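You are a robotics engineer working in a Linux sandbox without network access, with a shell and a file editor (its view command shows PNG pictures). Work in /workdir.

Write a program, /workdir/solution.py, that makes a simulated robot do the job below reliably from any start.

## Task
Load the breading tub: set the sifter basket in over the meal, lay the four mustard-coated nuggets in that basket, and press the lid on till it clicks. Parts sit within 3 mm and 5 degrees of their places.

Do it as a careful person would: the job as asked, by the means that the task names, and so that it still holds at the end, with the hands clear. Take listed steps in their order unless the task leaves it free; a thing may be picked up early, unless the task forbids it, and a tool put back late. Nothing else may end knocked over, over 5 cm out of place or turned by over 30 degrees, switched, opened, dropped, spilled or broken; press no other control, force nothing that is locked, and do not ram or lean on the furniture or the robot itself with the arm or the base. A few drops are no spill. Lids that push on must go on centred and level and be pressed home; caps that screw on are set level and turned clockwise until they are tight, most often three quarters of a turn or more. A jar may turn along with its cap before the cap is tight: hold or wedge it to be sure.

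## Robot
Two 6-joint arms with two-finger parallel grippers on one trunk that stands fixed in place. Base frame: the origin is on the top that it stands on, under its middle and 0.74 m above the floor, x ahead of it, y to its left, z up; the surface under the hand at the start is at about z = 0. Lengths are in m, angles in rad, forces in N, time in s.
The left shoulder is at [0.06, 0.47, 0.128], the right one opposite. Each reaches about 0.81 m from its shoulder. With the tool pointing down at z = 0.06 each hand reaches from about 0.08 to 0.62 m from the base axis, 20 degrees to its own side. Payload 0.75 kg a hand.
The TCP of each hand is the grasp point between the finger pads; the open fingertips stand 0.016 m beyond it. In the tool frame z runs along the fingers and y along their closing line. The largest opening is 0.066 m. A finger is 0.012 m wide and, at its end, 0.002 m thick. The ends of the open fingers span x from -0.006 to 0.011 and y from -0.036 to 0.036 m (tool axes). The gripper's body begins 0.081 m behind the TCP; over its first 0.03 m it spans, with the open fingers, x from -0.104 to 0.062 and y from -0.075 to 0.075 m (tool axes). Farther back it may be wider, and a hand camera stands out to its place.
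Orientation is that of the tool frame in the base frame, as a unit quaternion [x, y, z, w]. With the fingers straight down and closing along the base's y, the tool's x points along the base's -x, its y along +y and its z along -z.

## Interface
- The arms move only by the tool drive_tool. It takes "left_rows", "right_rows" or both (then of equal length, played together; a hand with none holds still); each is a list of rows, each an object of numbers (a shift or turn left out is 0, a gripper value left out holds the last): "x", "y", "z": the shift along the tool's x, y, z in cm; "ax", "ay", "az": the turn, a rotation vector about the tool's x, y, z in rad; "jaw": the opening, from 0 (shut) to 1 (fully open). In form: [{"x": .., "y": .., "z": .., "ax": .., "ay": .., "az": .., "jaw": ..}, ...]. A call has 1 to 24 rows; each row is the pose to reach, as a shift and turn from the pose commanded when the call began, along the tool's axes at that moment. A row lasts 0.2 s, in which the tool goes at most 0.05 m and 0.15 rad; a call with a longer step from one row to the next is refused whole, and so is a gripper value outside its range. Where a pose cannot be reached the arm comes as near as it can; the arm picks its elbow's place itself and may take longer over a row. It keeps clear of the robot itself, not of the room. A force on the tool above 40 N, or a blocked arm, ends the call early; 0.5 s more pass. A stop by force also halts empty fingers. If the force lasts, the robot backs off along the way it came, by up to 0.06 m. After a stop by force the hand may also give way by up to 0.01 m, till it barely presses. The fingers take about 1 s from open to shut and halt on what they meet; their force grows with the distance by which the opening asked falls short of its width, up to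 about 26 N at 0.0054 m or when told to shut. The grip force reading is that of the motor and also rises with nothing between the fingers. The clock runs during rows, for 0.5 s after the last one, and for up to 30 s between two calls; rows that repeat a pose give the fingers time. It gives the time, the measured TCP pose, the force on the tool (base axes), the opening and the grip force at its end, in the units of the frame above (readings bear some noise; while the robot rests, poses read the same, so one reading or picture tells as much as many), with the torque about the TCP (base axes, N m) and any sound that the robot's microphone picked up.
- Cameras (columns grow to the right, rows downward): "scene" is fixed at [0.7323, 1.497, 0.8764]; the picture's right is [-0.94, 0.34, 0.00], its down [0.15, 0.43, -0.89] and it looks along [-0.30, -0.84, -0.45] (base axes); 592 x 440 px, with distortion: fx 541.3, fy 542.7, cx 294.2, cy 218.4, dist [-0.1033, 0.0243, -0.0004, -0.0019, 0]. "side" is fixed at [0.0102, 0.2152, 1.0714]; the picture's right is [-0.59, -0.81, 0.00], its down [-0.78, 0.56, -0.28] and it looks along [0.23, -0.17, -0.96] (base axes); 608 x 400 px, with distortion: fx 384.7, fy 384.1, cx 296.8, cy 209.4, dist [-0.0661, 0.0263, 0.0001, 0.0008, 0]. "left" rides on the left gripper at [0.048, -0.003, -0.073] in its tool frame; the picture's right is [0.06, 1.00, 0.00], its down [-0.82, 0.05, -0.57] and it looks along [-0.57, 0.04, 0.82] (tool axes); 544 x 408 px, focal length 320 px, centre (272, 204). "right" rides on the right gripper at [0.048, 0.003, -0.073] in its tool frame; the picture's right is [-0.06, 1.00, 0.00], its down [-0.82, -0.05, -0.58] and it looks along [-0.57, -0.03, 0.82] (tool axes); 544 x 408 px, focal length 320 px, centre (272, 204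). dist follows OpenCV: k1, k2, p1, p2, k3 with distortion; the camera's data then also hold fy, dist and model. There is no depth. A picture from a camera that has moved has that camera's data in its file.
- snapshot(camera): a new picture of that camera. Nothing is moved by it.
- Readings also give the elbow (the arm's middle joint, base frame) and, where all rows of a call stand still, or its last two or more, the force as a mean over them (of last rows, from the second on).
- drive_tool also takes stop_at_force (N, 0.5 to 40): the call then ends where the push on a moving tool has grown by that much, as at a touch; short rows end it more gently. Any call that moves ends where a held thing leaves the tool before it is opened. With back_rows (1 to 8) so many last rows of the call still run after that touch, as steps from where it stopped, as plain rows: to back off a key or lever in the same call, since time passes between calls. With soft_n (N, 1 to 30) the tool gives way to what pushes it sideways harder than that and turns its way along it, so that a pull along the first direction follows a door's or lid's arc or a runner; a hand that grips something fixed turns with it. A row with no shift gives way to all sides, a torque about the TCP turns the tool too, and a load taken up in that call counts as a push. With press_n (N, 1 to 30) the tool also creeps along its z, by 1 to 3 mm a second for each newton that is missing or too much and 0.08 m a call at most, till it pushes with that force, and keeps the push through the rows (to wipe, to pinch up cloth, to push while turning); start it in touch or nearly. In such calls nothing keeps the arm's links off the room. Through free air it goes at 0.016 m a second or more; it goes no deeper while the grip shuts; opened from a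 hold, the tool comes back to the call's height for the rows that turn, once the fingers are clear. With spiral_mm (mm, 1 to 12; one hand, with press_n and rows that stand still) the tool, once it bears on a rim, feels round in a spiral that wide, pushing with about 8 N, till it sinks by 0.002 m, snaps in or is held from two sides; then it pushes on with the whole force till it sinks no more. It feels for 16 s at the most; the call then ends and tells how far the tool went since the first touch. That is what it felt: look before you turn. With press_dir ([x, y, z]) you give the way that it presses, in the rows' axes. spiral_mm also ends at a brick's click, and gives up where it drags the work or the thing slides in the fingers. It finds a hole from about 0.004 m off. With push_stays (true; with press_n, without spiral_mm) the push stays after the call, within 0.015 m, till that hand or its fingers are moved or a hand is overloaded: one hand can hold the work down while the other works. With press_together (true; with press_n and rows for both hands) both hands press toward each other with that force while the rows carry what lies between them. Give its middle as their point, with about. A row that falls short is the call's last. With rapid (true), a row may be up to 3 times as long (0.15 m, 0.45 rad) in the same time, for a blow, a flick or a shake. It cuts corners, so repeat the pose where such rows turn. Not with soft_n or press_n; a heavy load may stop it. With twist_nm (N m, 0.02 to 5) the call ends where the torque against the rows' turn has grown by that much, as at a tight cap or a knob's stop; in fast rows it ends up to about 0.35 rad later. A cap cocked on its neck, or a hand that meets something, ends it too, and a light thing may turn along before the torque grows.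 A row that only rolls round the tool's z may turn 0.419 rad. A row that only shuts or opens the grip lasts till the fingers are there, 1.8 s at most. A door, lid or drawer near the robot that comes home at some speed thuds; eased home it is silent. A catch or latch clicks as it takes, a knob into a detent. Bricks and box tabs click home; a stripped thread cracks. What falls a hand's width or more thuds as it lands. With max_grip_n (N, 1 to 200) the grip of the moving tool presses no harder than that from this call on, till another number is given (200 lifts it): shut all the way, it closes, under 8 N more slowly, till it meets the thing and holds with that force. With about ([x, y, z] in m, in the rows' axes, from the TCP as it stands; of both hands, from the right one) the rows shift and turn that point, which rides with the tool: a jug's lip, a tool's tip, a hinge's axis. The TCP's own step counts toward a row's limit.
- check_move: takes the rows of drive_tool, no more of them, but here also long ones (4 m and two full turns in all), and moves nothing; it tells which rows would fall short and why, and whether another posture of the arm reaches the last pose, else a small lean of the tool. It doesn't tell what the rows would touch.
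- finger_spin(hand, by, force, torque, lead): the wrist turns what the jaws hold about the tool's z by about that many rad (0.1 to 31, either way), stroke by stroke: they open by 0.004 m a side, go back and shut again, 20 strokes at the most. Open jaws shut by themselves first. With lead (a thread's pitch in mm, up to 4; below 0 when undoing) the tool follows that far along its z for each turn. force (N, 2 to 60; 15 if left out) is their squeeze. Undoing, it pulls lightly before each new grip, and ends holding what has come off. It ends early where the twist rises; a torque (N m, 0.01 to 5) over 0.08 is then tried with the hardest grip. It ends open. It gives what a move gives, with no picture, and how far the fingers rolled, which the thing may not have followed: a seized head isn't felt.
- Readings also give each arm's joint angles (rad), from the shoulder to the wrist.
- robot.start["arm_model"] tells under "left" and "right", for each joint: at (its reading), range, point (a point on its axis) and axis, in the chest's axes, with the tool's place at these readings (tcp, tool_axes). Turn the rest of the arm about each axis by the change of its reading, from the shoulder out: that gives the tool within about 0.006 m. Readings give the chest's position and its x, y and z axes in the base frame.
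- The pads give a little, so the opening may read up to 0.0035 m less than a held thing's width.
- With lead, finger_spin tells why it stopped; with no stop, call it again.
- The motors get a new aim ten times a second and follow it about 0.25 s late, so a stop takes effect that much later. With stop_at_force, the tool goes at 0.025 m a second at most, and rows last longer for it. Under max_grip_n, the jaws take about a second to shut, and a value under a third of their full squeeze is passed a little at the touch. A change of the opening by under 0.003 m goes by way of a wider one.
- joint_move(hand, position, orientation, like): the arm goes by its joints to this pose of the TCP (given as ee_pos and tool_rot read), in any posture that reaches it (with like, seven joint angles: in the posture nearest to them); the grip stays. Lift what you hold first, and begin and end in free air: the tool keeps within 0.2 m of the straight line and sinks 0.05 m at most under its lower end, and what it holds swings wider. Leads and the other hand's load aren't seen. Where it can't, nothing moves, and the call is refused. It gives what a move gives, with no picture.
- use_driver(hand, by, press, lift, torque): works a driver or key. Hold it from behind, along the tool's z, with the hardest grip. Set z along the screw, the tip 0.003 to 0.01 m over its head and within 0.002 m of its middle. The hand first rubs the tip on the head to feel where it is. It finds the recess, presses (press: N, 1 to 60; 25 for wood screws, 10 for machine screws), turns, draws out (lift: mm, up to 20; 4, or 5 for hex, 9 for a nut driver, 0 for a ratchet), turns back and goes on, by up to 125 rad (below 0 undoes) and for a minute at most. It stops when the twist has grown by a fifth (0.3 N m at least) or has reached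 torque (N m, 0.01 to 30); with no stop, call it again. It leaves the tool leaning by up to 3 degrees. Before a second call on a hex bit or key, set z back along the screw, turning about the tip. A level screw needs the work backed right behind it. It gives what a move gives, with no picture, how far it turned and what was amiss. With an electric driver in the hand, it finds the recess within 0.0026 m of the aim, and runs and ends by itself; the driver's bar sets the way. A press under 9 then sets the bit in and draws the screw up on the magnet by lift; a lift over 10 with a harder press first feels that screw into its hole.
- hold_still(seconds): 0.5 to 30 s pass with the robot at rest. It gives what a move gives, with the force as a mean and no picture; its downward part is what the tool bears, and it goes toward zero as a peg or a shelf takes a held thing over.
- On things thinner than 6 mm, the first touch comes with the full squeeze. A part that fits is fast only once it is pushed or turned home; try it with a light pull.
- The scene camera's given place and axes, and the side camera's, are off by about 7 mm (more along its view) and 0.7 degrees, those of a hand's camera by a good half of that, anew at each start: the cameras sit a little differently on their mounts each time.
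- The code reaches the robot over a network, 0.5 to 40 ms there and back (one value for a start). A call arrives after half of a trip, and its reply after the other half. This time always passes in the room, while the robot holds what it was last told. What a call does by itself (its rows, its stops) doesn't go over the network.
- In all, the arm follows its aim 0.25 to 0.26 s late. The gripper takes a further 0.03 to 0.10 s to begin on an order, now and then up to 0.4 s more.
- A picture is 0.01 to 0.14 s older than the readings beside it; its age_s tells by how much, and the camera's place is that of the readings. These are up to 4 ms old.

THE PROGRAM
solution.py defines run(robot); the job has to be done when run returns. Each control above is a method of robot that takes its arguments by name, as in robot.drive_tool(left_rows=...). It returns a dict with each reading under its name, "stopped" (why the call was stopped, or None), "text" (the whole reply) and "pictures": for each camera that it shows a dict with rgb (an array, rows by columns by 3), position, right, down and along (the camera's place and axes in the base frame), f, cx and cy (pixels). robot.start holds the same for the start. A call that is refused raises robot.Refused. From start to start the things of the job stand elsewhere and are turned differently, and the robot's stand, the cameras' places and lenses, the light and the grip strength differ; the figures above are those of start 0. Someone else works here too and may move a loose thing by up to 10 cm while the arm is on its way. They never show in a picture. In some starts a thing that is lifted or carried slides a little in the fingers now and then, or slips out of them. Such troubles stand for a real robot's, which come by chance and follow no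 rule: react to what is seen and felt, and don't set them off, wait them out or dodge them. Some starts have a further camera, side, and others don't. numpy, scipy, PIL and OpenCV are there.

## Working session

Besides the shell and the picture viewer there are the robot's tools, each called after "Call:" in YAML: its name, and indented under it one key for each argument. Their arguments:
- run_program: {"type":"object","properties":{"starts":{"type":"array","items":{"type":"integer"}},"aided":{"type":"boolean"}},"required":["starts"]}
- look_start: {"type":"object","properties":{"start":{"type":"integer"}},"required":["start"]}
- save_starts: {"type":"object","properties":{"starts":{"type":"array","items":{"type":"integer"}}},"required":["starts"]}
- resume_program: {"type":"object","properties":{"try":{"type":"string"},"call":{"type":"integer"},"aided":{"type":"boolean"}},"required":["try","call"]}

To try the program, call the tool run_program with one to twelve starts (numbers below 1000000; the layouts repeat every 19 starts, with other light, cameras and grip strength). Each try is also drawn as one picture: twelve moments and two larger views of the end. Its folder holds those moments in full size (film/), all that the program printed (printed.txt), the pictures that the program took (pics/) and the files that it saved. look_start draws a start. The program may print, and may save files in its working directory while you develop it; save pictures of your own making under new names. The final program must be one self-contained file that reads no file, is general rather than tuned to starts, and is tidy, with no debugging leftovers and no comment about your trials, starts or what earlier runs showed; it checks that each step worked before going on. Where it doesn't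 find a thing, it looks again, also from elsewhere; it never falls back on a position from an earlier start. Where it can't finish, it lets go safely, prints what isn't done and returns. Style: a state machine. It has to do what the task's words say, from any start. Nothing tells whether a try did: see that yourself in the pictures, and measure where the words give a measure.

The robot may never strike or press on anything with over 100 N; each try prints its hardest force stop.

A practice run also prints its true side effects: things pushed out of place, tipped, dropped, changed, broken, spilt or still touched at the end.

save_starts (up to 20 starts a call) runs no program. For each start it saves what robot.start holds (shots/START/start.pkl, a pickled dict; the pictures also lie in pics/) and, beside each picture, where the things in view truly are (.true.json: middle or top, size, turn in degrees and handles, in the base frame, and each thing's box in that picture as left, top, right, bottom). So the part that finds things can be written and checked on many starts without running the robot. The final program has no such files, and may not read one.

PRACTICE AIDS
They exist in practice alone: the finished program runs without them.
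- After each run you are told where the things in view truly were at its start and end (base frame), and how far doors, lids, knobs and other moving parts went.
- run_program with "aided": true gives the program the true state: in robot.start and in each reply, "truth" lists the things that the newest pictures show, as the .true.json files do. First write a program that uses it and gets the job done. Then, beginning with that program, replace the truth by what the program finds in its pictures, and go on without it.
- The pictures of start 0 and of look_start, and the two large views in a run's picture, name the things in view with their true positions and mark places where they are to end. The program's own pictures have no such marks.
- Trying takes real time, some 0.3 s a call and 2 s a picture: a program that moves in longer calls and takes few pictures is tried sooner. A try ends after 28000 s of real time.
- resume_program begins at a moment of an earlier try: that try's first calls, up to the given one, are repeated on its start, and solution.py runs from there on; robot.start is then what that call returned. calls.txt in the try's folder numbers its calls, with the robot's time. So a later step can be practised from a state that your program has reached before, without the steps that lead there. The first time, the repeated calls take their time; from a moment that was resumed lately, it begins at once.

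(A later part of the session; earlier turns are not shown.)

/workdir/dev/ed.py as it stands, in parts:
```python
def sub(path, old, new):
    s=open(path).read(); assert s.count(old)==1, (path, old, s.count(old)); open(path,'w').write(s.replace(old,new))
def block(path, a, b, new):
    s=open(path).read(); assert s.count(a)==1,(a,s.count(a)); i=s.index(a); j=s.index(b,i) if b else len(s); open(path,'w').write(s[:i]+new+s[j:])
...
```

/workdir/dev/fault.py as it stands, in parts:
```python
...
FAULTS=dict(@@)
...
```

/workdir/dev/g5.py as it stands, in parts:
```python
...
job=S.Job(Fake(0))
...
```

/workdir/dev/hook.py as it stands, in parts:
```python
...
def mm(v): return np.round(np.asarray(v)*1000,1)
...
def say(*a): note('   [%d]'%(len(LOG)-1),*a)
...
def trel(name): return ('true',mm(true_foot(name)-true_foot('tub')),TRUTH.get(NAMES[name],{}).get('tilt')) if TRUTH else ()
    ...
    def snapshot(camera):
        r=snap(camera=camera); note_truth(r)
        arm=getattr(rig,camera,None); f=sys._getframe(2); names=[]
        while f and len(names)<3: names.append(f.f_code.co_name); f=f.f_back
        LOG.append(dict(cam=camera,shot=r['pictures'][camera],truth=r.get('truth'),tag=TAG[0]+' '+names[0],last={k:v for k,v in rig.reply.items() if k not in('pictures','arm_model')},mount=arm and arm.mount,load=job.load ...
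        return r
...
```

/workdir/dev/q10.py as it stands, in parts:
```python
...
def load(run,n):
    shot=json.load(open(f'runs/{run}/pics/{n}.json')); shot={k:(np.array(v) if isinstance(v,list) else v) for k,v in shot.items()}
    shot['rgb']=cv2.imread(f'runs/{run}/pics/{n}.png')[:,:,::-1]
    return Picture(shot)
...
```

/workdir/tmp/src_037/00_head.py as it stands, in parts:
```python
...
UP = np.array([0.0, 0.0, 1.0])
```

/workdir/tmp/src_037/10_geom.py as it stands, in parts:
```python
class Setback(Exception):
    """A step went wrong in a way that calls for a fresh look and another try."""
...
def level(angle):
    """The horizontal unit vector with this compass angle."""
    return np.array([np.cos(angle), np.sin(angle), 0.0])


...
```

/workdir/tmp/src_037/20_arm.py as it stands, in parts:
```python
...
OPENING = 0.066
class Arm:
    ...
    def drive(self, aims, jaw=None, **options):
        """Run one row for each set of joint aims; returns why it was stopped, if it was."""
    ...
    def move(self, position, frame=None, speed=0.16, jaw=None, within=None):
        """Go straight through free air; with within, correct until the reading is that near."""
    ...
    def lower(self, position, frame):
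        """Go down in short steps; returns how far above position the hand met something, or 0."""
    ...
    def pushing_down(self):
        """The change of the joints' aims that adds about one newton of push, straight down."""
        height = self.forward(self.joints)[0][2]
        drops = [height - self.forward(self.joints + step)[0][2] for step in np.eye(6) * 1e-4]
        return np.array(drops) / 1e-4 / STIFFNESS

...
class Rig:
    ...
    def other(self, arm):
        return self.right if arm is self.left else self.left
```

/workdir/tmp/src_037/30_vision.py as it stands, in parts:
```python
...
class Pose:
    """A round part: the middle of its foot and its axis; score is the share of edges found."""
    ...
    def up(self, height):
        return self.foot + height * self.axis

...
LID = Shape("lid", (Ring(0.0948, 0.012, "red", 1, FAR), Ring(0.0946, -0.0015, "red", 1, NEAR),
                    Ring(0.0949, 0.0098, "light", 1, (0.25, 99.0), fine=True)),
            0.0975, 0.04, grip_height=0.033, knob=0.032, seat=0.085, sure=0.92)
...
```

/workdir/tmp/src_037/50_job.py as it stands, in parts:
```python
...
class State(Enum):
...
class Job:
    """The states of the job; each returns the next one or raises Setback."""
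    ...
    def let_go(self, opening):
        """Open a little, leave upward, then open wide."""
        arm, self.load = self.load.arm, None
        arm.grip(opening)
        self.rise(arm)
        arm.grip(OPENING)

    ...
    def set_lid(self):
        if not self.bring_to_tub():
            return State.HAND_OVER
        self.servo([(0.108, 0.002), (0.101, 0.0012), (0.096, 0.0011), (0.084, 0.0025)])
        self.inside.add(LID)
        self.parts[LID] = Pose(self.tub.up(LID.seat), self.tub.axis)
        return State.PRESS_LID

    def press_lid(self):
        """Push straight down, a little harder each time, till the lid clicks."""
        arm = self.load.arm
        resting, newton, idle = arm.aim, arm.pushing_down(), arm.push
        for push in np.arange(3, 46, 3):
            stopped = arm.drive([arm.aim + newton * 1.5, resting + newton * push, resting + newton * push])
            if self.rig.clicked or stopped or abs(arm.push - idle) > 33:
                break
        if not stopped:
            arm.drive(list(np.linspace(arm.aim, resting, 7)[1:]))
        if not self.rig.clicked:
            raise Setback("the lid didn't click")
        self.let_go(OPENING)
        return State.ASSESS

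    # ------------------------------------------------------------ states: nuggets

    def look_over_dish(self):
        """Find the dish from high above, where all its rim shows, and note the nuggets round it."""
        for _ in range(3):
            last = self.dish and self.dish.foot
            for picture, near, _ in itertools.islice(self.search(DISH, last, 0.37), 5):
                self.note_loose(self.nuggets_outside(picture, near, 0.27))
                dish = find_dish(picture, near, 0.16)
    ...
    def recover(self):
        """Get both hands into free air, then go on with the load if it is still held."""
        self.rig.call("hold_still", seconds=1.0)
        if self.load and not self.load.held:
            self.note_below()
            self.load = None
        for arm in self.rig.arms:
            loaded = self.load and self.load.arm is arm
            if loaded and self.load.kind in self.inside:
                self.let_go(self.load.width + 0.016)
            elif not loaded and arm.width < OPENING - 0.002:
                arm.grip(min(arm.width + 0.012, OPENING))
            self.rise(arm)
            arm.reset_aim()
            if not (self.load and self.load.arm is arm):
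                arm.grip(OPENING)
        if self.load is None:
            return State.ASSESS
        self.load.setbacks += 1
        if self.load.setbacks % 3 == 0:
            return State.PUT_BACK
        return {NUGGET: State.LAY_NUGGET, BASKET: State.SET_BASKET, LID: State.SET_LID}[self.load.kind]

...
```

```bash
cd /workdir && cat src/20_arm.py; cat dev/hook.py dev/fault.py mk.sh mkf.sh dev/ed.py
```

```text
# ---------------------------------------------------------------- arms

JOINTS = [0, 1, 3, 4, 5, 6]  # the moving ones among an arm's seven readings
FLANGE = np.array([[0.0, 0.0, 1.0], [0.0, 1.0, 0.0], [-1.0, 0.0, 0.0]])
STIFFNESS = 180 * np.array([1, 1, 1, 0.4, 0.4, 0.4])  # N m / rad
OPENING = 0.066


class Arm:
    """One arm. Its joints stick within a band round their aim, so each is aimed past its goal."""

    def __init__(self, rig, name):
        self.rig, self.name = rig, name
        model = rig.robot.start["arm_model"][name]
        points = np.array(model["point"])
        self.shoulder = points[1] + rig.robot.start["chest position"]
        self.side = np.sign(model["axis"][0][2])
        self.upper = norm(points[3] - points[1])
        self.fore = norm(points[5] - points[3])
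        self.hand = norm(model["tcp"] - points[5])
        rise = np.arctan2((points[3] - points[1])[2],
                          (points[3] - points[1]) @ level(self.side * model["at"][0]))
        self.crook = np.pi / 2 - model["at"][1] - rise
        self.limits = np.array(model["range"])[JOINTS] + [0.06, -0.06]
        self.limits[4, 0] = 0.2  # stay off the wrist's singular pose
        self.learnt = np.zeros((2, 6))
        self.aim = self.joints - self.band(self.joints).mean(0)
        self.mounts = []  # sightings of the camera's offset from its given place

    def reading(self, key):
        return np.array(self.rig.reply[f"{self.name}_{key}"], float)

    @property
    def position(self):
        return self.reading("ee_pos")

    @property
    def frame(self):
        return Rotation.from_quat(self.reading("tool_rot")).as_matrix()

    @property
    def joints(self):
        return self.reading("joint angles")[JOINTS]

    @property
    def width(self):
        return float(self.reading("width"))

    @property
    def push(self):
        """The upward force on the tool."""
        return float(self.reading("wrist_force")[2])

    @property
    def mount(self):
        return np.median(self.mounts, 0) if self.mounts else np.zeros(3)

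    def look(self):
        shot = self.rig.robot.snapshot(camera=self.name)["pictures"][self.name]
        if len(self.mounts) < 3 and self.width > OPENING - 0.001:
            offset = camera_offset(Picture(shot), self.position, self.frame, self.width)
            self.mounts += [] if offset is None else [offset]
        return Picture(shot, self.mount)

    def azimuth(self, point):
        return bearing(point - self.shoulder)

    def forward(self, q):
        rise = np.pi / 2 - self.crook - q[1]
        slope = np.pi / 2 - q[1] - q[2]
        out = level(self.side * q[0])
        wrist = (self.shoulder + self.upper * (np.cos(rise) * out + np.sin(rise) * UP)
                 + self.fore * (np.cos(slope) * out + np.sin(slope) * UP))
        frame = (Rotation.from_euler("ZY", [self.side * q[0], -slope]) * Rotation.from_euler(
            "XYX", [self.side * q[3], q[4], self.side * q[5]])).as_matrix() @ FLANGE
        return wrist + self.hand * frame[:, 2], frame

    def inverse(self, position, frame, spare=0.004):
        """Joint angles for a pose, or None if it isn't in reach with this much to spare."""
        span = position - self.hand * frame[:, 2] - self.shoulder
        length = norm(span)
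        if not 0.1 + spare < length < self.upper + self.fore - spare:
            return None
        lift = np.arccos((self.upper**2 + length**2 - self.fore**2) / (2 * self.upper * length))
        inner = np.arccos((self.upper**2 + self.fore**2 - length**2) / (2 * self.upper * self.fore))
        rise = np.arctan2(span[2], norm(span[:2])) + lift
        slope = rise + inner - np.pi
        forearm = Rotation.from_euler("ZY", [bearing(span), -slope]).as_matrix()
        a, b, c = Rotation.from_matrix(forearm.T @ frame @ FLANGE.T).as_euler("XYX")
        q = np.array([self.side * bearing(span), np.pi / 2 - self.crook - rise,
                      rise - slope + self.crook, self.side * a, b, self.side * c])
        inside = np.all(q > self.limits[:, 0] + 5 * spare) and np.all(q < self.limits[:, 1] - 5 * spare)
        return q if inside and abs(a) < 1.7 else None

    def reaches(self, position, frame, spare=0.012):
        return self.inverse(position, frame, spare) is not None

    def nearest(self, position, frame):
        """The point in reach that is nearest to position, toward the shoulder or away from it."""
        for step in sorted(np.arange(-0.2, 0.2, 0.004), key=abs):
            point = position + step * level(self.azimuth(position))
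            if self.reaches(point, frame, 0.006):
                return point
        return position

    def band(self, q):
        """How far each joint rests from its aim after rising (row 0) and after falling (row 1)."""
        elbow = self.upper * np.sin(q[1] + self.crook)
        hand = self.hand * np.sin(q[1] + q[2] + q[4])
        rising = [-5, 2 + 25 * elbow, 2, -3, -4 + 35 * hand, -6]
        falling = [5, 18 + 80 * elbow + 30 * hand, 20 + 60 * hand, 3, 70 * hand, 6]
        return np.array([rising, falling]) / 1000 + self.learnt

    def rows(self, poses):
        start, axes = self.forward(self.aim)
        steps = [[*(axes.T @ (position - start) * 100), *turn_vector(axes.T @ frame)] for position, frame in poses]
        return [dict(zip(("x", "y", "z", "ax", "ay", "az"), map(float, step))) for step in steps]

    def drive(self, aims, jaw=None, **options):
        """Run one row for each set of joint aims; returns why it was stopped, if it was."""
        rows = self.rows(map(self.forward, aims))
        if jaw is not None:
            rows = [dict(row, jaw=float(np.clip(jaw / OPENING, 0, 1))) for row in rows]
        stopped = self.rig.call("drive_tool", **{f"{self.name}_rows": rows}, **options)["stopped"]
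        self.aim = aims[-1]
        if stopped:
            self.aim = self.joints - self.band(self.joints).mean(0)
        return stopped

    def route(self, position, frame, speed):
        """Joint angles along a straight line, eased at both ends; the wrist rolls the free way."""
        ends = []
        for point, axes in ((self.position, self.frame), (position, frame)):
            heading, lean = heading_and_lean(axes)
            wrist = point - self.hand * axes[:, 2]
            ends.append(np.r_[point, self.azimuth(wrist) + wrap(heading - self.azimuth(wrist)), lean])
        change = ends[1] - ends[0]
        count = 1 + int(np.ceil(max(norm(change[:3]) / (speed * 0.2), norm(change[3:]) / 0.1)))
        steps = np.minimum(np.minimum(np.arange(1, count + 2), np.arange(count + 1, 0, -1)), 2.0)
        path = []
        for share in np.cumsum(steps) / steps.sum():
            way = ends[0] + share * change
            path.append(self.inverse(way[:3], tool_frame(way[3], way[4:]), 0.002))
        if path[-1] is None:
            raise Setback(f"the {self.name} hand can't reach {np.round(position, 3)}")
        return [q for q in path if q is not None]

    def follow(self, path, jaw=None, touching=False):
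        """Lead the joints along a path, each aimed beyond it by its friction; that is learnt from what
        they miss by, unless the hand may be touching something and feels it."""
        for first in range(0, len(path), 10):
            q, aim, aims, way = self.joints, self.aim, [], np.zeros(6)
            for goal in path[first:first + 10]:
                moves = np.abs(goal - q) > 0.0008
                way = np.where(moves, np.sign(goal - q), way)
                band = self.band(goal)
                ahead = np.where(moves, goal - np.where(way > 0, band[0], band[1]), aim)
                (p0, r0), (p1, r1) = self.forward(aim), self.forward(ahead)
                parts = int(np.ceil(max(norm(p1 - p0) / 0.045, norm(turn_vector(r0.T @ r1)) / 0.135, 0.1)))
                aims += [aim + (ahead - aim) * (i + 1) / parts for i in range(parts)]
                q, aim = np.where(moves, goal, q), ahead
            for i in range(0, len(aims), 24):
                stopped = self.drive(aims[i:i + 24], jaw)
                if stopped:
                    raise Setback(f"the {self.name} hand was {stopped}")
            if not touching or self.push < 1.5:
                self.learnt += np.array([way > 0, way < 0]) * 0.8 * np.clip(self.joints - q, -0.012, 0.012)

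    def move(self, position, frame=None, speed=0.16, jaw=None, within=None):
        """Go straight through free air; with within, correct until the reading is that near."""
        frame = self.frame if frame is None else frame
        for _ in range(5 if within else 1):
            self.follow(self.route(position, frame, speed), jaw)
            miss = self.position - position
            if norm(miss) > 0.03:
                raise Setback(f"the {self.name} hand fell short")
            if within and norm(miss * [1, 1, 0.5]) < within:
                break

    def lower(self, position, frame):
        """Go down in short steps; returns how far above position the hand met something, or 0."""
        count, pushes = int(np.ceil(norm(position - self.position) / 0.0085)), []
        for goal in [*np.linspace(self.position, position, count + 1)[1:], position]:
            self.follow(self.route(goal, frame, 0.04), touching=True)
            pushes.append(self.push)
            if self.position[2] > goal[2] + 0.0055 and self.push > 2.5 or self.push > pushes[0] + 10:
                break
            if len(pushes) >= count and self.position[2] < position[2] + 0.0025:
                return 0.0
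        return max(self.position[2] - position[2], 0.0)

    def pushing_down(self):
        """The change of the joints' aims that adds about one newton of push, straight down."""
        height = self.forward(self.joints)[0][2]
        drops = [height - self.forward(self.joints + step)[0][2] for step in np.eye(6) * 1e-4]
        return np.array(drops) / 1e-4 / STIFFNESS

    def allows(self, poses):
        """Whether the robot would follow these poses without meeting itself."""
        reply = self.rig.robot.check_move(**{f"{self.name}_rows": self.rows(poses)})
        return "every row is in reach" in reply["text"]

    def grip(self, opening, **options):
        self.drive([self.aim] * 3, opening, **options)

    def reset_aim(self):
        """In free air, after a stop: give the arm an absolute aim, so that it is known again."""
        position, frame = self.forward(self.aim)
        self.rig.call("joint_move", hand=self.name, position=position.tolist(),
                      orientation=Rotation.from_matrix(frame).as_quat().tolist(),
                      like=np.insert(self.aim, 2, 0.0).tolist())


class Rig:
    """The robot with its newest readings."""

    def __init__(self, robot):
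        self.robot, self.reply = robot, robot.start
        self.left, self.right = Arm(self, "left"), Arm(self, "right")
        self.arms = (self.left, self.right)
        self.clicked = False  # whether the lid was heard to click

    def call(self, control, **arguments):
        try:
            self.reply = getattr(self.robot, control)(**arguments)
        except self.robot.Refused as refusal:
            raise Setback(f"{control} was refused: {refusal}") from refusal
        self.clicked |= bool(re.search("snap|click", str(self.reply.get("heard"))))
        return self.reply

    def other(self, arm):
        return self.right if arm is self.left else self.left



# ================= development hook
import pickle, sys, time as _time
np.set_printoptions(precision=1,suppress=True,linewidth=200)
LOG=[]; TRUTH={}; NUG=[]; NAMES={'tub':'breading tub','basket':'sifter basket','lid':'breading tub lid'}; TAG=['']; JOB=[]; VERB=1
def mm(v): return np.round(np.asarray(v)*1000,1)
TRACE=open('trace.txt','w',buffering=1); _print=print
def note(*a): _print(*a,file=TRACE)
def print(*a): note('!!',*a); _print('[%d t=%.0f]'%(len(LOG)-1,JOB[0].rig.reply['time']),*a)
def say(*a): note('   [%d]'%(len(LOG)-1),*a)
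def note_truth(r):
    NUG[:]=[t for t in r.get('truth') or [] if 'nugget' in t['name']]
    for t in r.get('truth') or []:
        if 'nugget' not in t['name']: TRUTH[t['name']]=t
def true_foot(name):
    t=TRUTH.get(NAMES[name]); return at_height(t['centre'],t['foot_top_z'][0]) if t else np.full(3,np.nan)
def trel(name): return ('true',mm(true_foot(name)-true_foot('tub')),TRUTH.get(NAMES[name],{}).get('tilt')) if TRUTH else ()
def install(job):
    rig=job.rig; robot=rig.robot; note_truth(robot.start); snap=robot.snapshot; JOB[:]=[job]
    def snapshot(camera):
        r=snap(camera=camera); note_truth(r)
        arm=getattr(rig,camera,None); f=sys._getframe(2); names=[]
        while f and len(names)<3: names.append(f.f_code.co_name); f=f.f_back
        LOG.append(dict(cam=camera,shot=r['pictures'][camera],truth=r.get('truth'),tag=TAG[0]+' '+names[0],last={k:v for k,v in rig.reply.items() if k not in('pictures','arm_model')},mount=arm and arm.mount,load=job.load and (job.load.arm.name,job.load.middle.copy(),job.load.axes.copy()),tub=job.tub,parts={k.name:v for k,v in job.parts.items()}))
        return r
    robot.snapshot=snapshot
def wrap_(owner,name,after):
    g=globals() if owner is None else None
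    f=g[name] if g else getattr(owner,name)
    def w(*a,**k):
        r=f(*a,**k); after(r,*a,**k); return r
    if g: g[name]=w
    else: setattr(owner,name,w)
wrap_(Job,'__init__',lambda r,job,robot: install(job))
def _state(name):
    f=getattr(Job,name)
    def w(job):
        TAG[0]=name; note(name.upper(),'t=%.0f'%job.rig.reply['time'],'cpu %.0f'%_time.process_time()); return f(job)
    setattr(Job,name,w)
for _s in State:
    if _s is not State.END: _state(_s.name.lower())
def _tub(r,job,*a,**k):
    if not r: return say('no tub')
    say('tub',mm(job.tub.foot),'%.2f'%job.tub.score,[s.name for s in job.inside],*((mm(job.shift),'tilt %.1f'%np.degrees(job.parts[BASKET].tilt),*trel('basket'),'laid',['%.0f@%.0f s%.2f'%(norm(n.foot[:2])*1e3,np.degrees(bearing(n.foot)),n.score) for n in job.laid]) if BASKET in job.inside and BASKET in job.parts else ()))
wrap_(Job,'read_tub',_tub)
wrap_(Job,'watch_tub',lambda r,job,*a: say('watched',mm(job.tub.foot),'tilt %.1f'%np.degrees(job.tub.tilt),job.watched.count))
def _round(r,pic,shape,near,half=0):
    job=JOB[0]; c=sys._getframe(2).f_code.co_name; c=sys._getframe(3).f_code.co_name if c=="find_round" else c
    if c=='servo' and r: say(shape.name,'seen',mm((r.foot-job.tub.foot)@job.tub.frame),'tilt %.1f s%.2f'%(np.degrees(angle_between(r.axis,job.tub.axis)),r.score),*trel(shape.name))
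    elif c!='read_tub': say(c,shape.name,*((mm(r.foot),'tilt %.1f s%.2f n%d'%(np.degrees(r.tilt),r.score,r.count)) if r else ('none',)))
wrap_(None,'find_round',_round)
wrap_(None,'find_nuggets',lambda r,*a,**k: sys._getframe(2).f_code.co_name!='nuggets_in' and say(sys._getframe(2).f_code.co_name,['%s %.0f s%.2f'%(mm(n.foot[:2]),np.degrees(n.heading),n.score) for n in r]))
wrap_(None,'follow_round',lambda r,*a: say('follow',*((mm(r.foot),'tilt %.1f s%.2f n%d'%(np.degrees(r.tilt),r.score,r.count)) if r else ('none',))))
wrap_(None,'roomier_shifts',lambda r,*a: say('slide',mm(r[0])))
wrap_(None,'freeing_shifts',lambda r,n,h,room: len(r) and say('free',mm(r[0]),'from',mm(room(outline(n)).min())))
wrap_(None,'refit_dish',lambda r,*a,**k: say('refit','%s %.0f s%.2f'%(mm(r.foot[:2]),np.degrees(r.heading),r.score)))
wrap_(None,'find_dish',lambda r,*a,**k: say('dish',r and ('%s %.0f s%.2f'%(mm(r.foot[:2]),np.degrees(r.heading),r.score))))
def _way(w):
    if w is None: return 'none'
    h,l=heading_and_lean(w.frame); return '%s head %.0f lean %s open %.0f clear %.1f cost %.1f'%(mm(w.position),np.degrees(h),np.degrees(l),w.opening*1e3,w.clearance*1e3,w.cost)
wrap_(Job,'choose_grasp',lambda r,*a: say('grasp',r[0].name,_way(r[1])))
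wrap_(Job,'choose_place',lambda r,*a: say('place',_way(r)))
wrap_(Arm,'lower',lambda r,arm,p,f: say('lower',arm.name,'short',mm(r),'miss',mm(arm.position-p),arm.reading('wrist_force')))
wrap_(Arm,'grip',lambda r,arm,o,**k: o==0 and say('grip',arm.name,mm(arm.width),arm.reading('gripper_force')))
def _drive(r,arm,aims,*a,**k):
    f=sys._getframe(2); n=[]
    while f: n.append(f.f_code.co_name); f=f.f_back
    if 'slide' in n: say('  slid',len(aims),mm(arm.position),'aim',mm(arm.forward(aims[-1])[0]),'w',mm(arm.width),arm.reading('wrist_force'))
wrap_(Arm,'drive',_drive)
def _call(r,rig,control,**k):
    if r.get('heard') or r.get('stopped'): say('heard',r.get('heard'),'stopped',r.get('stopped'))
    if TAG[0]=='press_lid' and JOB[0].load: a=JOB[0].load.arm; say('press',mm(a.position),a.reading('wrist_force'))
wrap_(Rig,'call',_call)
_run=run
def run(robot):
    try: _run(robot)
    finally: _print('pictures',len(LOG),'cpu %.0f'%_time.process_time()); pickle.dump([{k:(dict(v.__dict__) if isinstance(v,Pose) else {a:dict(b.__dict__) for a,b in v.items()} if k=='parts' else v) for k,v in e.items()} for e in LOG],open('log.pkl','wb'))

# ================= injected faults (development only)
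FAULTS=dict(@@)
_servo=Job.servo
def servo(job,steps):
    key='drop_'+job.load.kind.name; arm=job.load.arm
    if key in FAULTS:
        d=FAULTS.pop(key); arm.move(arm.position+np.array(d)); arm.grip(0.055); arm.grip(0); raise Setback('injected drop')
    key='bad_'+job.load.kind.name
    if FAULTS.get(key,0)>0:
        FAULTS[key]-=1; raise Setback('injected setback')
    return _servo(job,steps)
Job.servo=servo
_place=Job.choose_place
def choose_place(job,*a):
    w=_place(job,*a); k=job.visits[State.LAY_NUGGET]
    if FAULTS.get('over')==k: return None
    d=FAULTS.get('n%d'%k)
    if w and d:
        m=w.position+w.frame@job.load.middle; w.position=w.position+unit(at_height(m,0))*d[0]+d[1]*UP
    return w
Job.choose_place=choose_place
_centred=Job.basket_centred.fget
def _bc(job):
    if len(job.laid) in FAULTS.get('re',[]):
        FAULTS['re'].remove(len(job.laid)); FAULTS['skew']=len(job.laid)<4; return False
    return _centred(job)
Job.basket_centred=property(_bc)
_servo2=Job.servo
def servo2(job,steps):
    if FAULTS.pop('skew',None): job.tub=Pose(job.tub.foot+0.0028*level(np.random.rand()*6.28),job.tub.axis); say('skewed')
    return _servo2(job,steps)
Job.servo=servo2
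_find=find_round
def find_round(pic,shape,near,half=0.05):
    r=_find(pic,shape,near,half); job=JOB[0]
    if sys._getframe(1).f_code.co_name=='lay_nugget' and FAULTS.get('blind',0)>0 and len(job.laid)==FAULTS.get('at',3):
        FAULTS['blind']-=1; return None
    return r
#!/bin/bash
cd /workdir; cat src/*.py "$@" > solution.py; python -m py_compile solution.py
#!/bin/bash
cd /workdir; sed "s/@@/$1/" dev/fault.py > tmp/fault.py; cat src/*.py dev/hook.py tmp/fault.py > solution.py; python -m py_compile solution.py
def sub(path, old, new):
    s=open(path).read(); assert s.count(old)==1, (path, old, s.count(old)); open(path,'w').write(s.replace(old,new))
def block(path, a, b, new):
    s=open(path).read(); assert s.count(a)==1,(a,s.count(a)); i=s.index(a); j=s.index(b,i) if b else len(s); open(path,'w').write(s[:i]+new+s[j:])
J='src/50_job.py'; A='src/20_arm.py'; F='src/35_food.py'; P='src/40_plan.py'; V='src/30_vision.py'; H='dev/hook.py'
```

```bash
cd /workdir && cat > tmp/e045.py <<'EOF'
exec(open('dev/ed.py').read())
sub(J,"""(0.096, 0.0011), (0.084, 0.0025)])
        self.inside.add(LID)
        self.parts[LID] = Pose(self.tub.up(LID.seat), self.tub.axis)
        return State.PRESS_LID
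""","""(0.096, 0.0011), (0.084, 0.0015)])
        return State.PRESS_LID
""")
block(J,'    def press_lid(self):','    # ------------------------------------------------------------ states: nuggets','''    def press_lid(self):
        """Push straight down, a little harder each time, till the lid clicks; else lift it off to set it anew."""
        arm = self.load.arm
        seat, frame = arm.position, arm.frame
        resting, newton, idle = arm.aim, arm.pushing_down(), arm.push
        for push in np.arange(3, 46, 3):
            stopped = arm.drive([arm.aim + newton * 1.5, resting + newton * push, resting + newton * push])
            if self.rig.clicked or stopped or abs(arm.push - idle) > 33:
                break
        if not stopped:
            arm.drive(list(np.linspace(arm.aim, resting, 7)[1:]))
        if not self.rig.clicked:
            arm.move(seat + 0.012 * UP, frame, speed=0.02)
            if not self.rig.clicked:
                raise Setback("the lid didn't click")
            arm.lower(seat, frame)  # it took as it was eased, so the tub came up with it
        self.inside.add(LID)
        self.let_go(OPENING)
        return State.ASSESS

''')
sub(J,"if loaded and self.load.kind in self.inside:","if loaded and (self.load.kind in self.inside or self.rig.clicked):")
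EOF
python tmp/e045.py && ./mk.sh dev/hook.py && grep -n "clicked" src/*.py
```

```text
src/20_arm.py:222:        self.clicked = False  # whether the lid was heard to click
src/20_arm.py:229:        self.clicked |= bool(re.search("snap|click", str(self.reply.get("heard"))))
src/50_job.py:242:        if LID in self.inside and self.rig.clicked:
src/50_job.py:244:        self.rig.clicked = False
src/50_job.py:436:            if self.rig.clicked or stopped or abs(arm.push - idle) > 33:
src/50_job.py:440:        if not self.rig.clicked:
src/50_job.py:442:            if not self.rig.clicked:
src/50_job.py:715:            if loaded and (self.load.kind in self.inside or self.rig.clicked):
src/50_job.py:743:                 ("press the lid on", self.rig.clicked))
```

```bash
cd /workdir && cat >> dev/fault.py <<'EOF'
if FAULTS.get('nonuggets'): Job.basket_full=property(lambda job: True)
_press=Job.press_lid
def press_lid(job):
    d=FAULTS.pop('offpress',None)
    if d:
        arm=job.load.arm; p=arm.position; s=d*level(np.random.rand()*6.28)
        arm.move(p+0.014*UP,speed=0.03); arm.move(p+s+0.014*UP,speed=0.03,within=0.0008); arm.lower(p+s,arm.frame); say('shifted',mm(s),mm(arm.position-p))
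        r=job.rig.robot.snapshot(camera=job.rig.other(arm).name); say(*trel('lid'))
    return _press(job)
Job.press_lid=press_lid
EOF
./mkf.sh "nonuggets=1,offpress=0.0042"
```

```text
(no output)
```

Call:
run_program:
  starts: [2021,1911,2016,1903,1907,1915]
  aided: true

```text
start 2021: the program ran to its end; ended at 223 s after 175 calls; force stops 1, the hardest at 40 N; side effects: none; picture: runs/045_start2021/film.png
truly, at the start (base frame, m): breading tub middle [0.351, 0.019, 0.046], turned -80.0 degrees; sifter basket middle [0.336, 0.231, 0.032], turned 177.0 degrees; mustard-coated catfish nugget middle [0.348, -0.208, 0.016], turned 32.0 degrees; mustard-coated catfish nugget middle [0.15, -0.121, 0.011], turned 46.0 degrees; mustard-coated catfish nugget middle [0.236, -0.319, 0.011], turned -175.0 degrees; mustard-coated catfish nugget middle [0.49, -0.232, 0.011], turned -180.0 degrees; breading tub lid middle [0.315, 0.483, 0.028], turned -111.0 degrees; square glass dish middle [0.355, -0.255, 0.014], turned -90.0 degrees; breading tub leaflet middle [0.601, 0.097, 0.133], turned -97.0 degrees; green drying board middle [0.342, 0.359, 0.004], turned -92.0 degrees
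truly, at the end (base frame, m): breading tub middle [0.349, 0.015, 0.046], turned -80.0 degrees; sifter basket middle [0.35, 0.015, 0.062], turned 154.0 degrees; mustard-coated catfish nugget middle [0.348, -0.208, 0.016], turned 32.0 degrees; mustard-coated catfish nugget middle [0.15, -0.121, 0.011], turned 46.0 degrees; mustard-coated catfish nugget middle [0.236, -0.319, 0.011], turned -175.0 degrees; mustard-coated catfish nugget middle [0.49, -0.232, 0.011], turned -180.0 degrees; breading tub lid middle [0.349, 0.015, 0.104], turned -169.0 degrees; green drying board middle [0.342, 0.359, 0.004], turned -92.0 degrees; square glass dish middle [0.355, -0.255, 0.014], turned -90.0 degrees; breading tub leaflet middle [0.601, 0.097, 0.133], turned -97.0 degrees
[6 t=40] TAKE_BASKET: the fingers missed the basket's knob
[32 t=173] PRESS_LID: the lid didn't click
pictures 41 cpu 31

start 1911: the program ran to its end; ended at 268 s after 171 calls; force stops 1, the hardest at 42 N; side effects: none; picture: runs/045_start1911/film.png
truly, at the start (base frame, m): breading tub middle [0.191, -0.105, 0.046], turned -66.0 degrees; sifter basket middle [0.343, 0.152, 0.032], turned -94.0 degrees; mustard-coated catfish nugget middle [0.442, -0.202, 0.011], turned -130.0 degrees; mustard-coated catfish nugget middle [0.19, -0.353, 0.011], turned 134.0 degrees; mustard-coated catfish nugget middle [0.413, -0.071, 0.011], turned 164.0 degrees; mustard-coated catfish nugget middle [0.493, -0.403, 0.011], turned 89.0 degrees; breading tub lid middle [0.314, 0.419, 0.027], turned 60.0 degrees; green drying board middle [0.35, 0.257, 0.004], turned -94.0 degrees; square glass dish middle [0.355, -0.355, 0.014], turned -90.0 degrees; breading tub leaflet middle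 [0.607, -0.123, 0.133], turned -87.0 degrees
truly, at the end (base frame, m): breading tub middle [0.19, -0.105, 0.046], turned -66.0 degrees; sifter basket middle [0.19, -0.105, 0.062], turned -125.0 degrees; mustard-coated catfish nugget middle [0.442, -0.202, 0.011], turned -130.0 degrees; mustard-coated catfish nugget middle [0.19, -0.353, 0.011], turned 134.0 degrees; mustard-coated catfish nugget middle [0.413, -0.071, 0.011], turned 164.0 degrees; mustard-coated catfish nugget middle [0.493, -0.403, 0.011], turned 89.0 degrees; breading tub lid middle [0.19, -0.105, 0.104], turned -5.0 degrees; square glass dish middle [0.355, -0.355, 0.014], turned -90.0 degrees; green drying board middle [0.35, 0.257, 0.004], turned -94.0 degrees; breading tub leaflet middle [0.607, -0.123, 0.133], turned -87.0 degrees
[33 t=205] PRESS_LID: the lid didn't click
pictures 44 cpu 72

start 2016: the program ran to its end; ended at 211 s after 169 calls; force stops 1, the hardest at 41 N; side effects: none; picture: runs/045_start2016/film.png
truly, at the start (base frame, m): breading tub middle [0.314, -0.112, 0.046], turned 70.0 degrees; sifter basket middle [0.291, 0.158, 0.032], turned 10.0 degrees; mustard-coated catfish nugget middle [0.228, -0.341, 0.011], turned -5.0 degrees; mustard-coated catfish nugget middle [0.447, -0.525, 0.011], turned -154.0 degrees; mustard-coated catfish nugget middle [0.332, -0.302, 0.016], turned -61.0 degrees; mustard-coated catfish nugget middle [0.333, -0.4, 0.016], turned 176.0 degrees; breading tub lid middle [0.311, 0.404, 0.027], turned 104.0 degrees; square glass dish middle [0.355, -0.355, 0.014], turned -90.0 degrees; breading tub leaflet middle [0.617, 0.039, 0.133], turned -88.0 degrees; green drying board middle [0.373, 0.244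, 0.004], turned -87.0 degrees
truly, at the end (base frame, m): breading tub middle [0.315, -0.112, 0.046], turned 70.0 degrees; sifter basket middle [0.314, -0.113, 0.062], turned -22.0 degrees; mustard-coated catfish nugget middle [0.228, -0.341, 0.011], turned -5.0 degrees; mustard-coated catfish nugget middle [0.447, -0.525, 0.011], turned -154.0 degrees; mustard-coated catfish nugget middle [0.332, -0.302, 0.016], turned -61.0 degrees; mustard-coated catfish nugget middle [0.333, -0.4, 0.016], turned 176.0 degrees; breading tub lid middle [0.315, -0.112, 0.104], turned 29.0 degrees; square glass dish middle [0.355, -0.355, 0.014], turned -90.0 degrees; green drying board middle [0.373, 0.244, 0.004], turned -87.0 degrees
[35 t=156] PRESS_LID: the lid didn't click
pictures 43 cpu 27

start 1903: the program ran to its end; ended at 252 s after 189 calls; force stops 1, the hardest at 41 N; side effects: none; picture: runs/045_start1903/film.png
truly, at the start (base frame, m): breading tub middle [0.386, -0.116, 0.046], turned 73.0 degrees; sifter basket middle [0.363, 0.121, 0.032], turned 164.0 degrees; mustard-coated catfish nugget middle [0.29, -0.283, 0.016], turned 58.0 degrees; mustard-coated catfish nugget middle [0.294, -0.361, 0.016], turned 0.0 degrees; mustard-coated catfish nugget middle [0.383, -0.487, 0.011], turned 7.0 degrees; mustard-coated catfish nugget middle [0.475, -0.284, 0.011], turned 172.0 degrees; breading tub lid middle [0.313, 0.417, 0.026], turned 141.0 degrees; square glass dish middle [0.355, -0.355, 0.014], turned -90.0 degrees; green drying board middle [0.359, 0.241, 0.004], turned -91.0 degrees; breading tub leaflet middle [0.615, -0.095, 0.133], turned -90.0 degrees
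truly, at the end (base frame, m): breading tub middle [0.388, -0.12, 0.046], turned 73.0 degrees; sifter basket middle [0.388, -0.121, 0.062], turned 128.0 degrees; mustard-coated catfish nugget middle [0.29, -0.283, 0.016], turned 58.0 degrees; mustard-coated catfish nugget middle [0.294, -0.361, 0.016], turned 0.0 degrees; mustard-coated catfish nugget middle [0.383, -0.487, 0.011], turned 7.0 degrees; mustard-coated catfish nugget middle [0.475, -0.284, 0.011], turned 172.0 degrees; breading tub lid middle [0.388, -0.12, 0.104], turned 67.0 degrees; square glass dish middle [0.355, -0.355, 0.014], turned -90.0 degrees; green drying board middle [0.359, 0.241, 0.004], turned -91.0 degrees; breading tub leaflet middle [0.615, -0.095, 0.133], turned -90.0 degrees
[19 t=76] SET_BASKET: the tub has moved
[44 t=194] PRESS_LID: the lid didn't click
pictures 52 cpu 44

start 1907: the program ran to its end; ended at 197 s after 154 calls; force stops 1, the hardest at 40 N; side effects: none; picture: runs/045_start1907/film.png
truly, at the start (base frame, m): breading tub middle [0.351, 0.019, 0.046], turned -80.0 degrees; sifter basket middle [0.336, 0.231, 0.032], turned 177.0 degrees; mustard-coated catfish nugget middle [0.348, -0.208, 0.016], turned 32.0 degrees; mustard-coated catfish nugget middle [0.15, -0.121, 0.011], turned 46.0 degrees; mustard-coated catfish nugget middle [0.235, -0.319, 0.011], turned -175.0 degrees; mustard-coated catfish nugget middle [0.49, -0.232, 0.011], turned -180.0 degrees; breading tub lid middle [0.315, 0.483, 0.028], turned -111.0 degrees; square glass dish middle [0.355, -0.255, 0.014], turned -90.0 degrees; green drying board middle [0.342, 0.358, 0.004], turned -92.0 degrees; breading tub leaflet middle [0.601, 0.097, 0.133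], turned -97.0 degrees
truly, at the end (base frame, m): breading tub middle [0.352, 0.018, 0.046], turned -80.0 degrees; sifter basket middle [0.351, 0.016, 0.062], turned 162.0 degrees; mustard-coated catfish nugget middle [0.348, -0.208, 0.016], turned 32.0 degrees; mustard-coated catfish nugget middle [0.15, -0.121, 0.011], turned 46.0 degrees; mustard-coated catfish nugget middle [0.235, -0.319, 0.011], turned -175.0 degrees; mustard-coated catfish nugget middle [0.49, -0.232, 0.011], turned -180.0 degrees; breading tub lid middle [0.352, 0.018, 0.104], turned -171.0 degrees; green drying board middle [0.342, 0.358, 0.004], turned -92.0 degrees; square glass dish middle [0.355, -0.255, 0.014], turned -90.0 degrees; breading tub leaflet middle [0.601, 0.097, 0.133], turned -97.0 degrees
[32 t=144] PRESS_LID: the lid didn't click
pictures 40 cpu 32

start 1915: the program ran to its end; ended at 221 s after 170 calls; force stops 0; side effects: none; picture: runs/045_start1915/film.png
truly, at the start (base frame, m): breading tub middle [0.332, -0.094, 0.046], turned 83.0 degrees; sifter basket middle [0.213, 0.147, 0.032], turned -75.0 degrees; mustard-coated catfish nugget middle [0.153, -0.056, 0.011], turned 115.0 degrees; mustard-coated catfish nugget middle [0.3, -0.293, 0.016], turned -111.0 degrees; mustard-coated catfish nugget middle [0.447, -0.385, 0.011], turned 172.0 degrees; mustard-coated catfish nugget middle [0.179, -0.447, 0.011], turned -175.0 degrees; breading tub lid middle [0.325, 0.422, 0.028], turned -127.0 degrees; square glass dish middle [0.305, -0.355, 0.014], turned -90.0 degrees; breading tub leaflet middle [0.566, -0.086, 0.133], turned -92.0 degrees; green drying board middle [0.299, 0.283, 0.004], turned -86.0 degrees
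truly, at the end (base frame, m): breading tub middle [0.332, -0.094, 0.046], turned 83.0 degrees; sifter basket middle [0.332, -0.094, 0.062], turned -91.0 degrees; mustard-coated catfish nugget middle [0.153, -0.056, 0.011], turned 115.0 degrees; mustard-coated catfish nugget middle [0.3, -0.293, 0.016], turned -111.0 degrees; mustard-coated catfish nugget middle [0.447, -0.385, 0.011], turned 172.0 degrees; mustard-coated catfish nugget middle [0.179, -0.447, 0.011], turned -175.0 degrees; breading tub lid middle [0.332, -0.094, 0.104], turned 162.0 degrees; square glass dish middle [0.305, -0.355, 0.014], turned -90.0 degrees; green drying board middle [0.299, 0.283, 0.004], turned -86.0 degrees; breading tub leaflet middle [0.566, -0.086, 0.133], turned -92.0 degrees
[32 t=156] PRESS_LID: the lid didn't click
pictures 44 cpu 37
```

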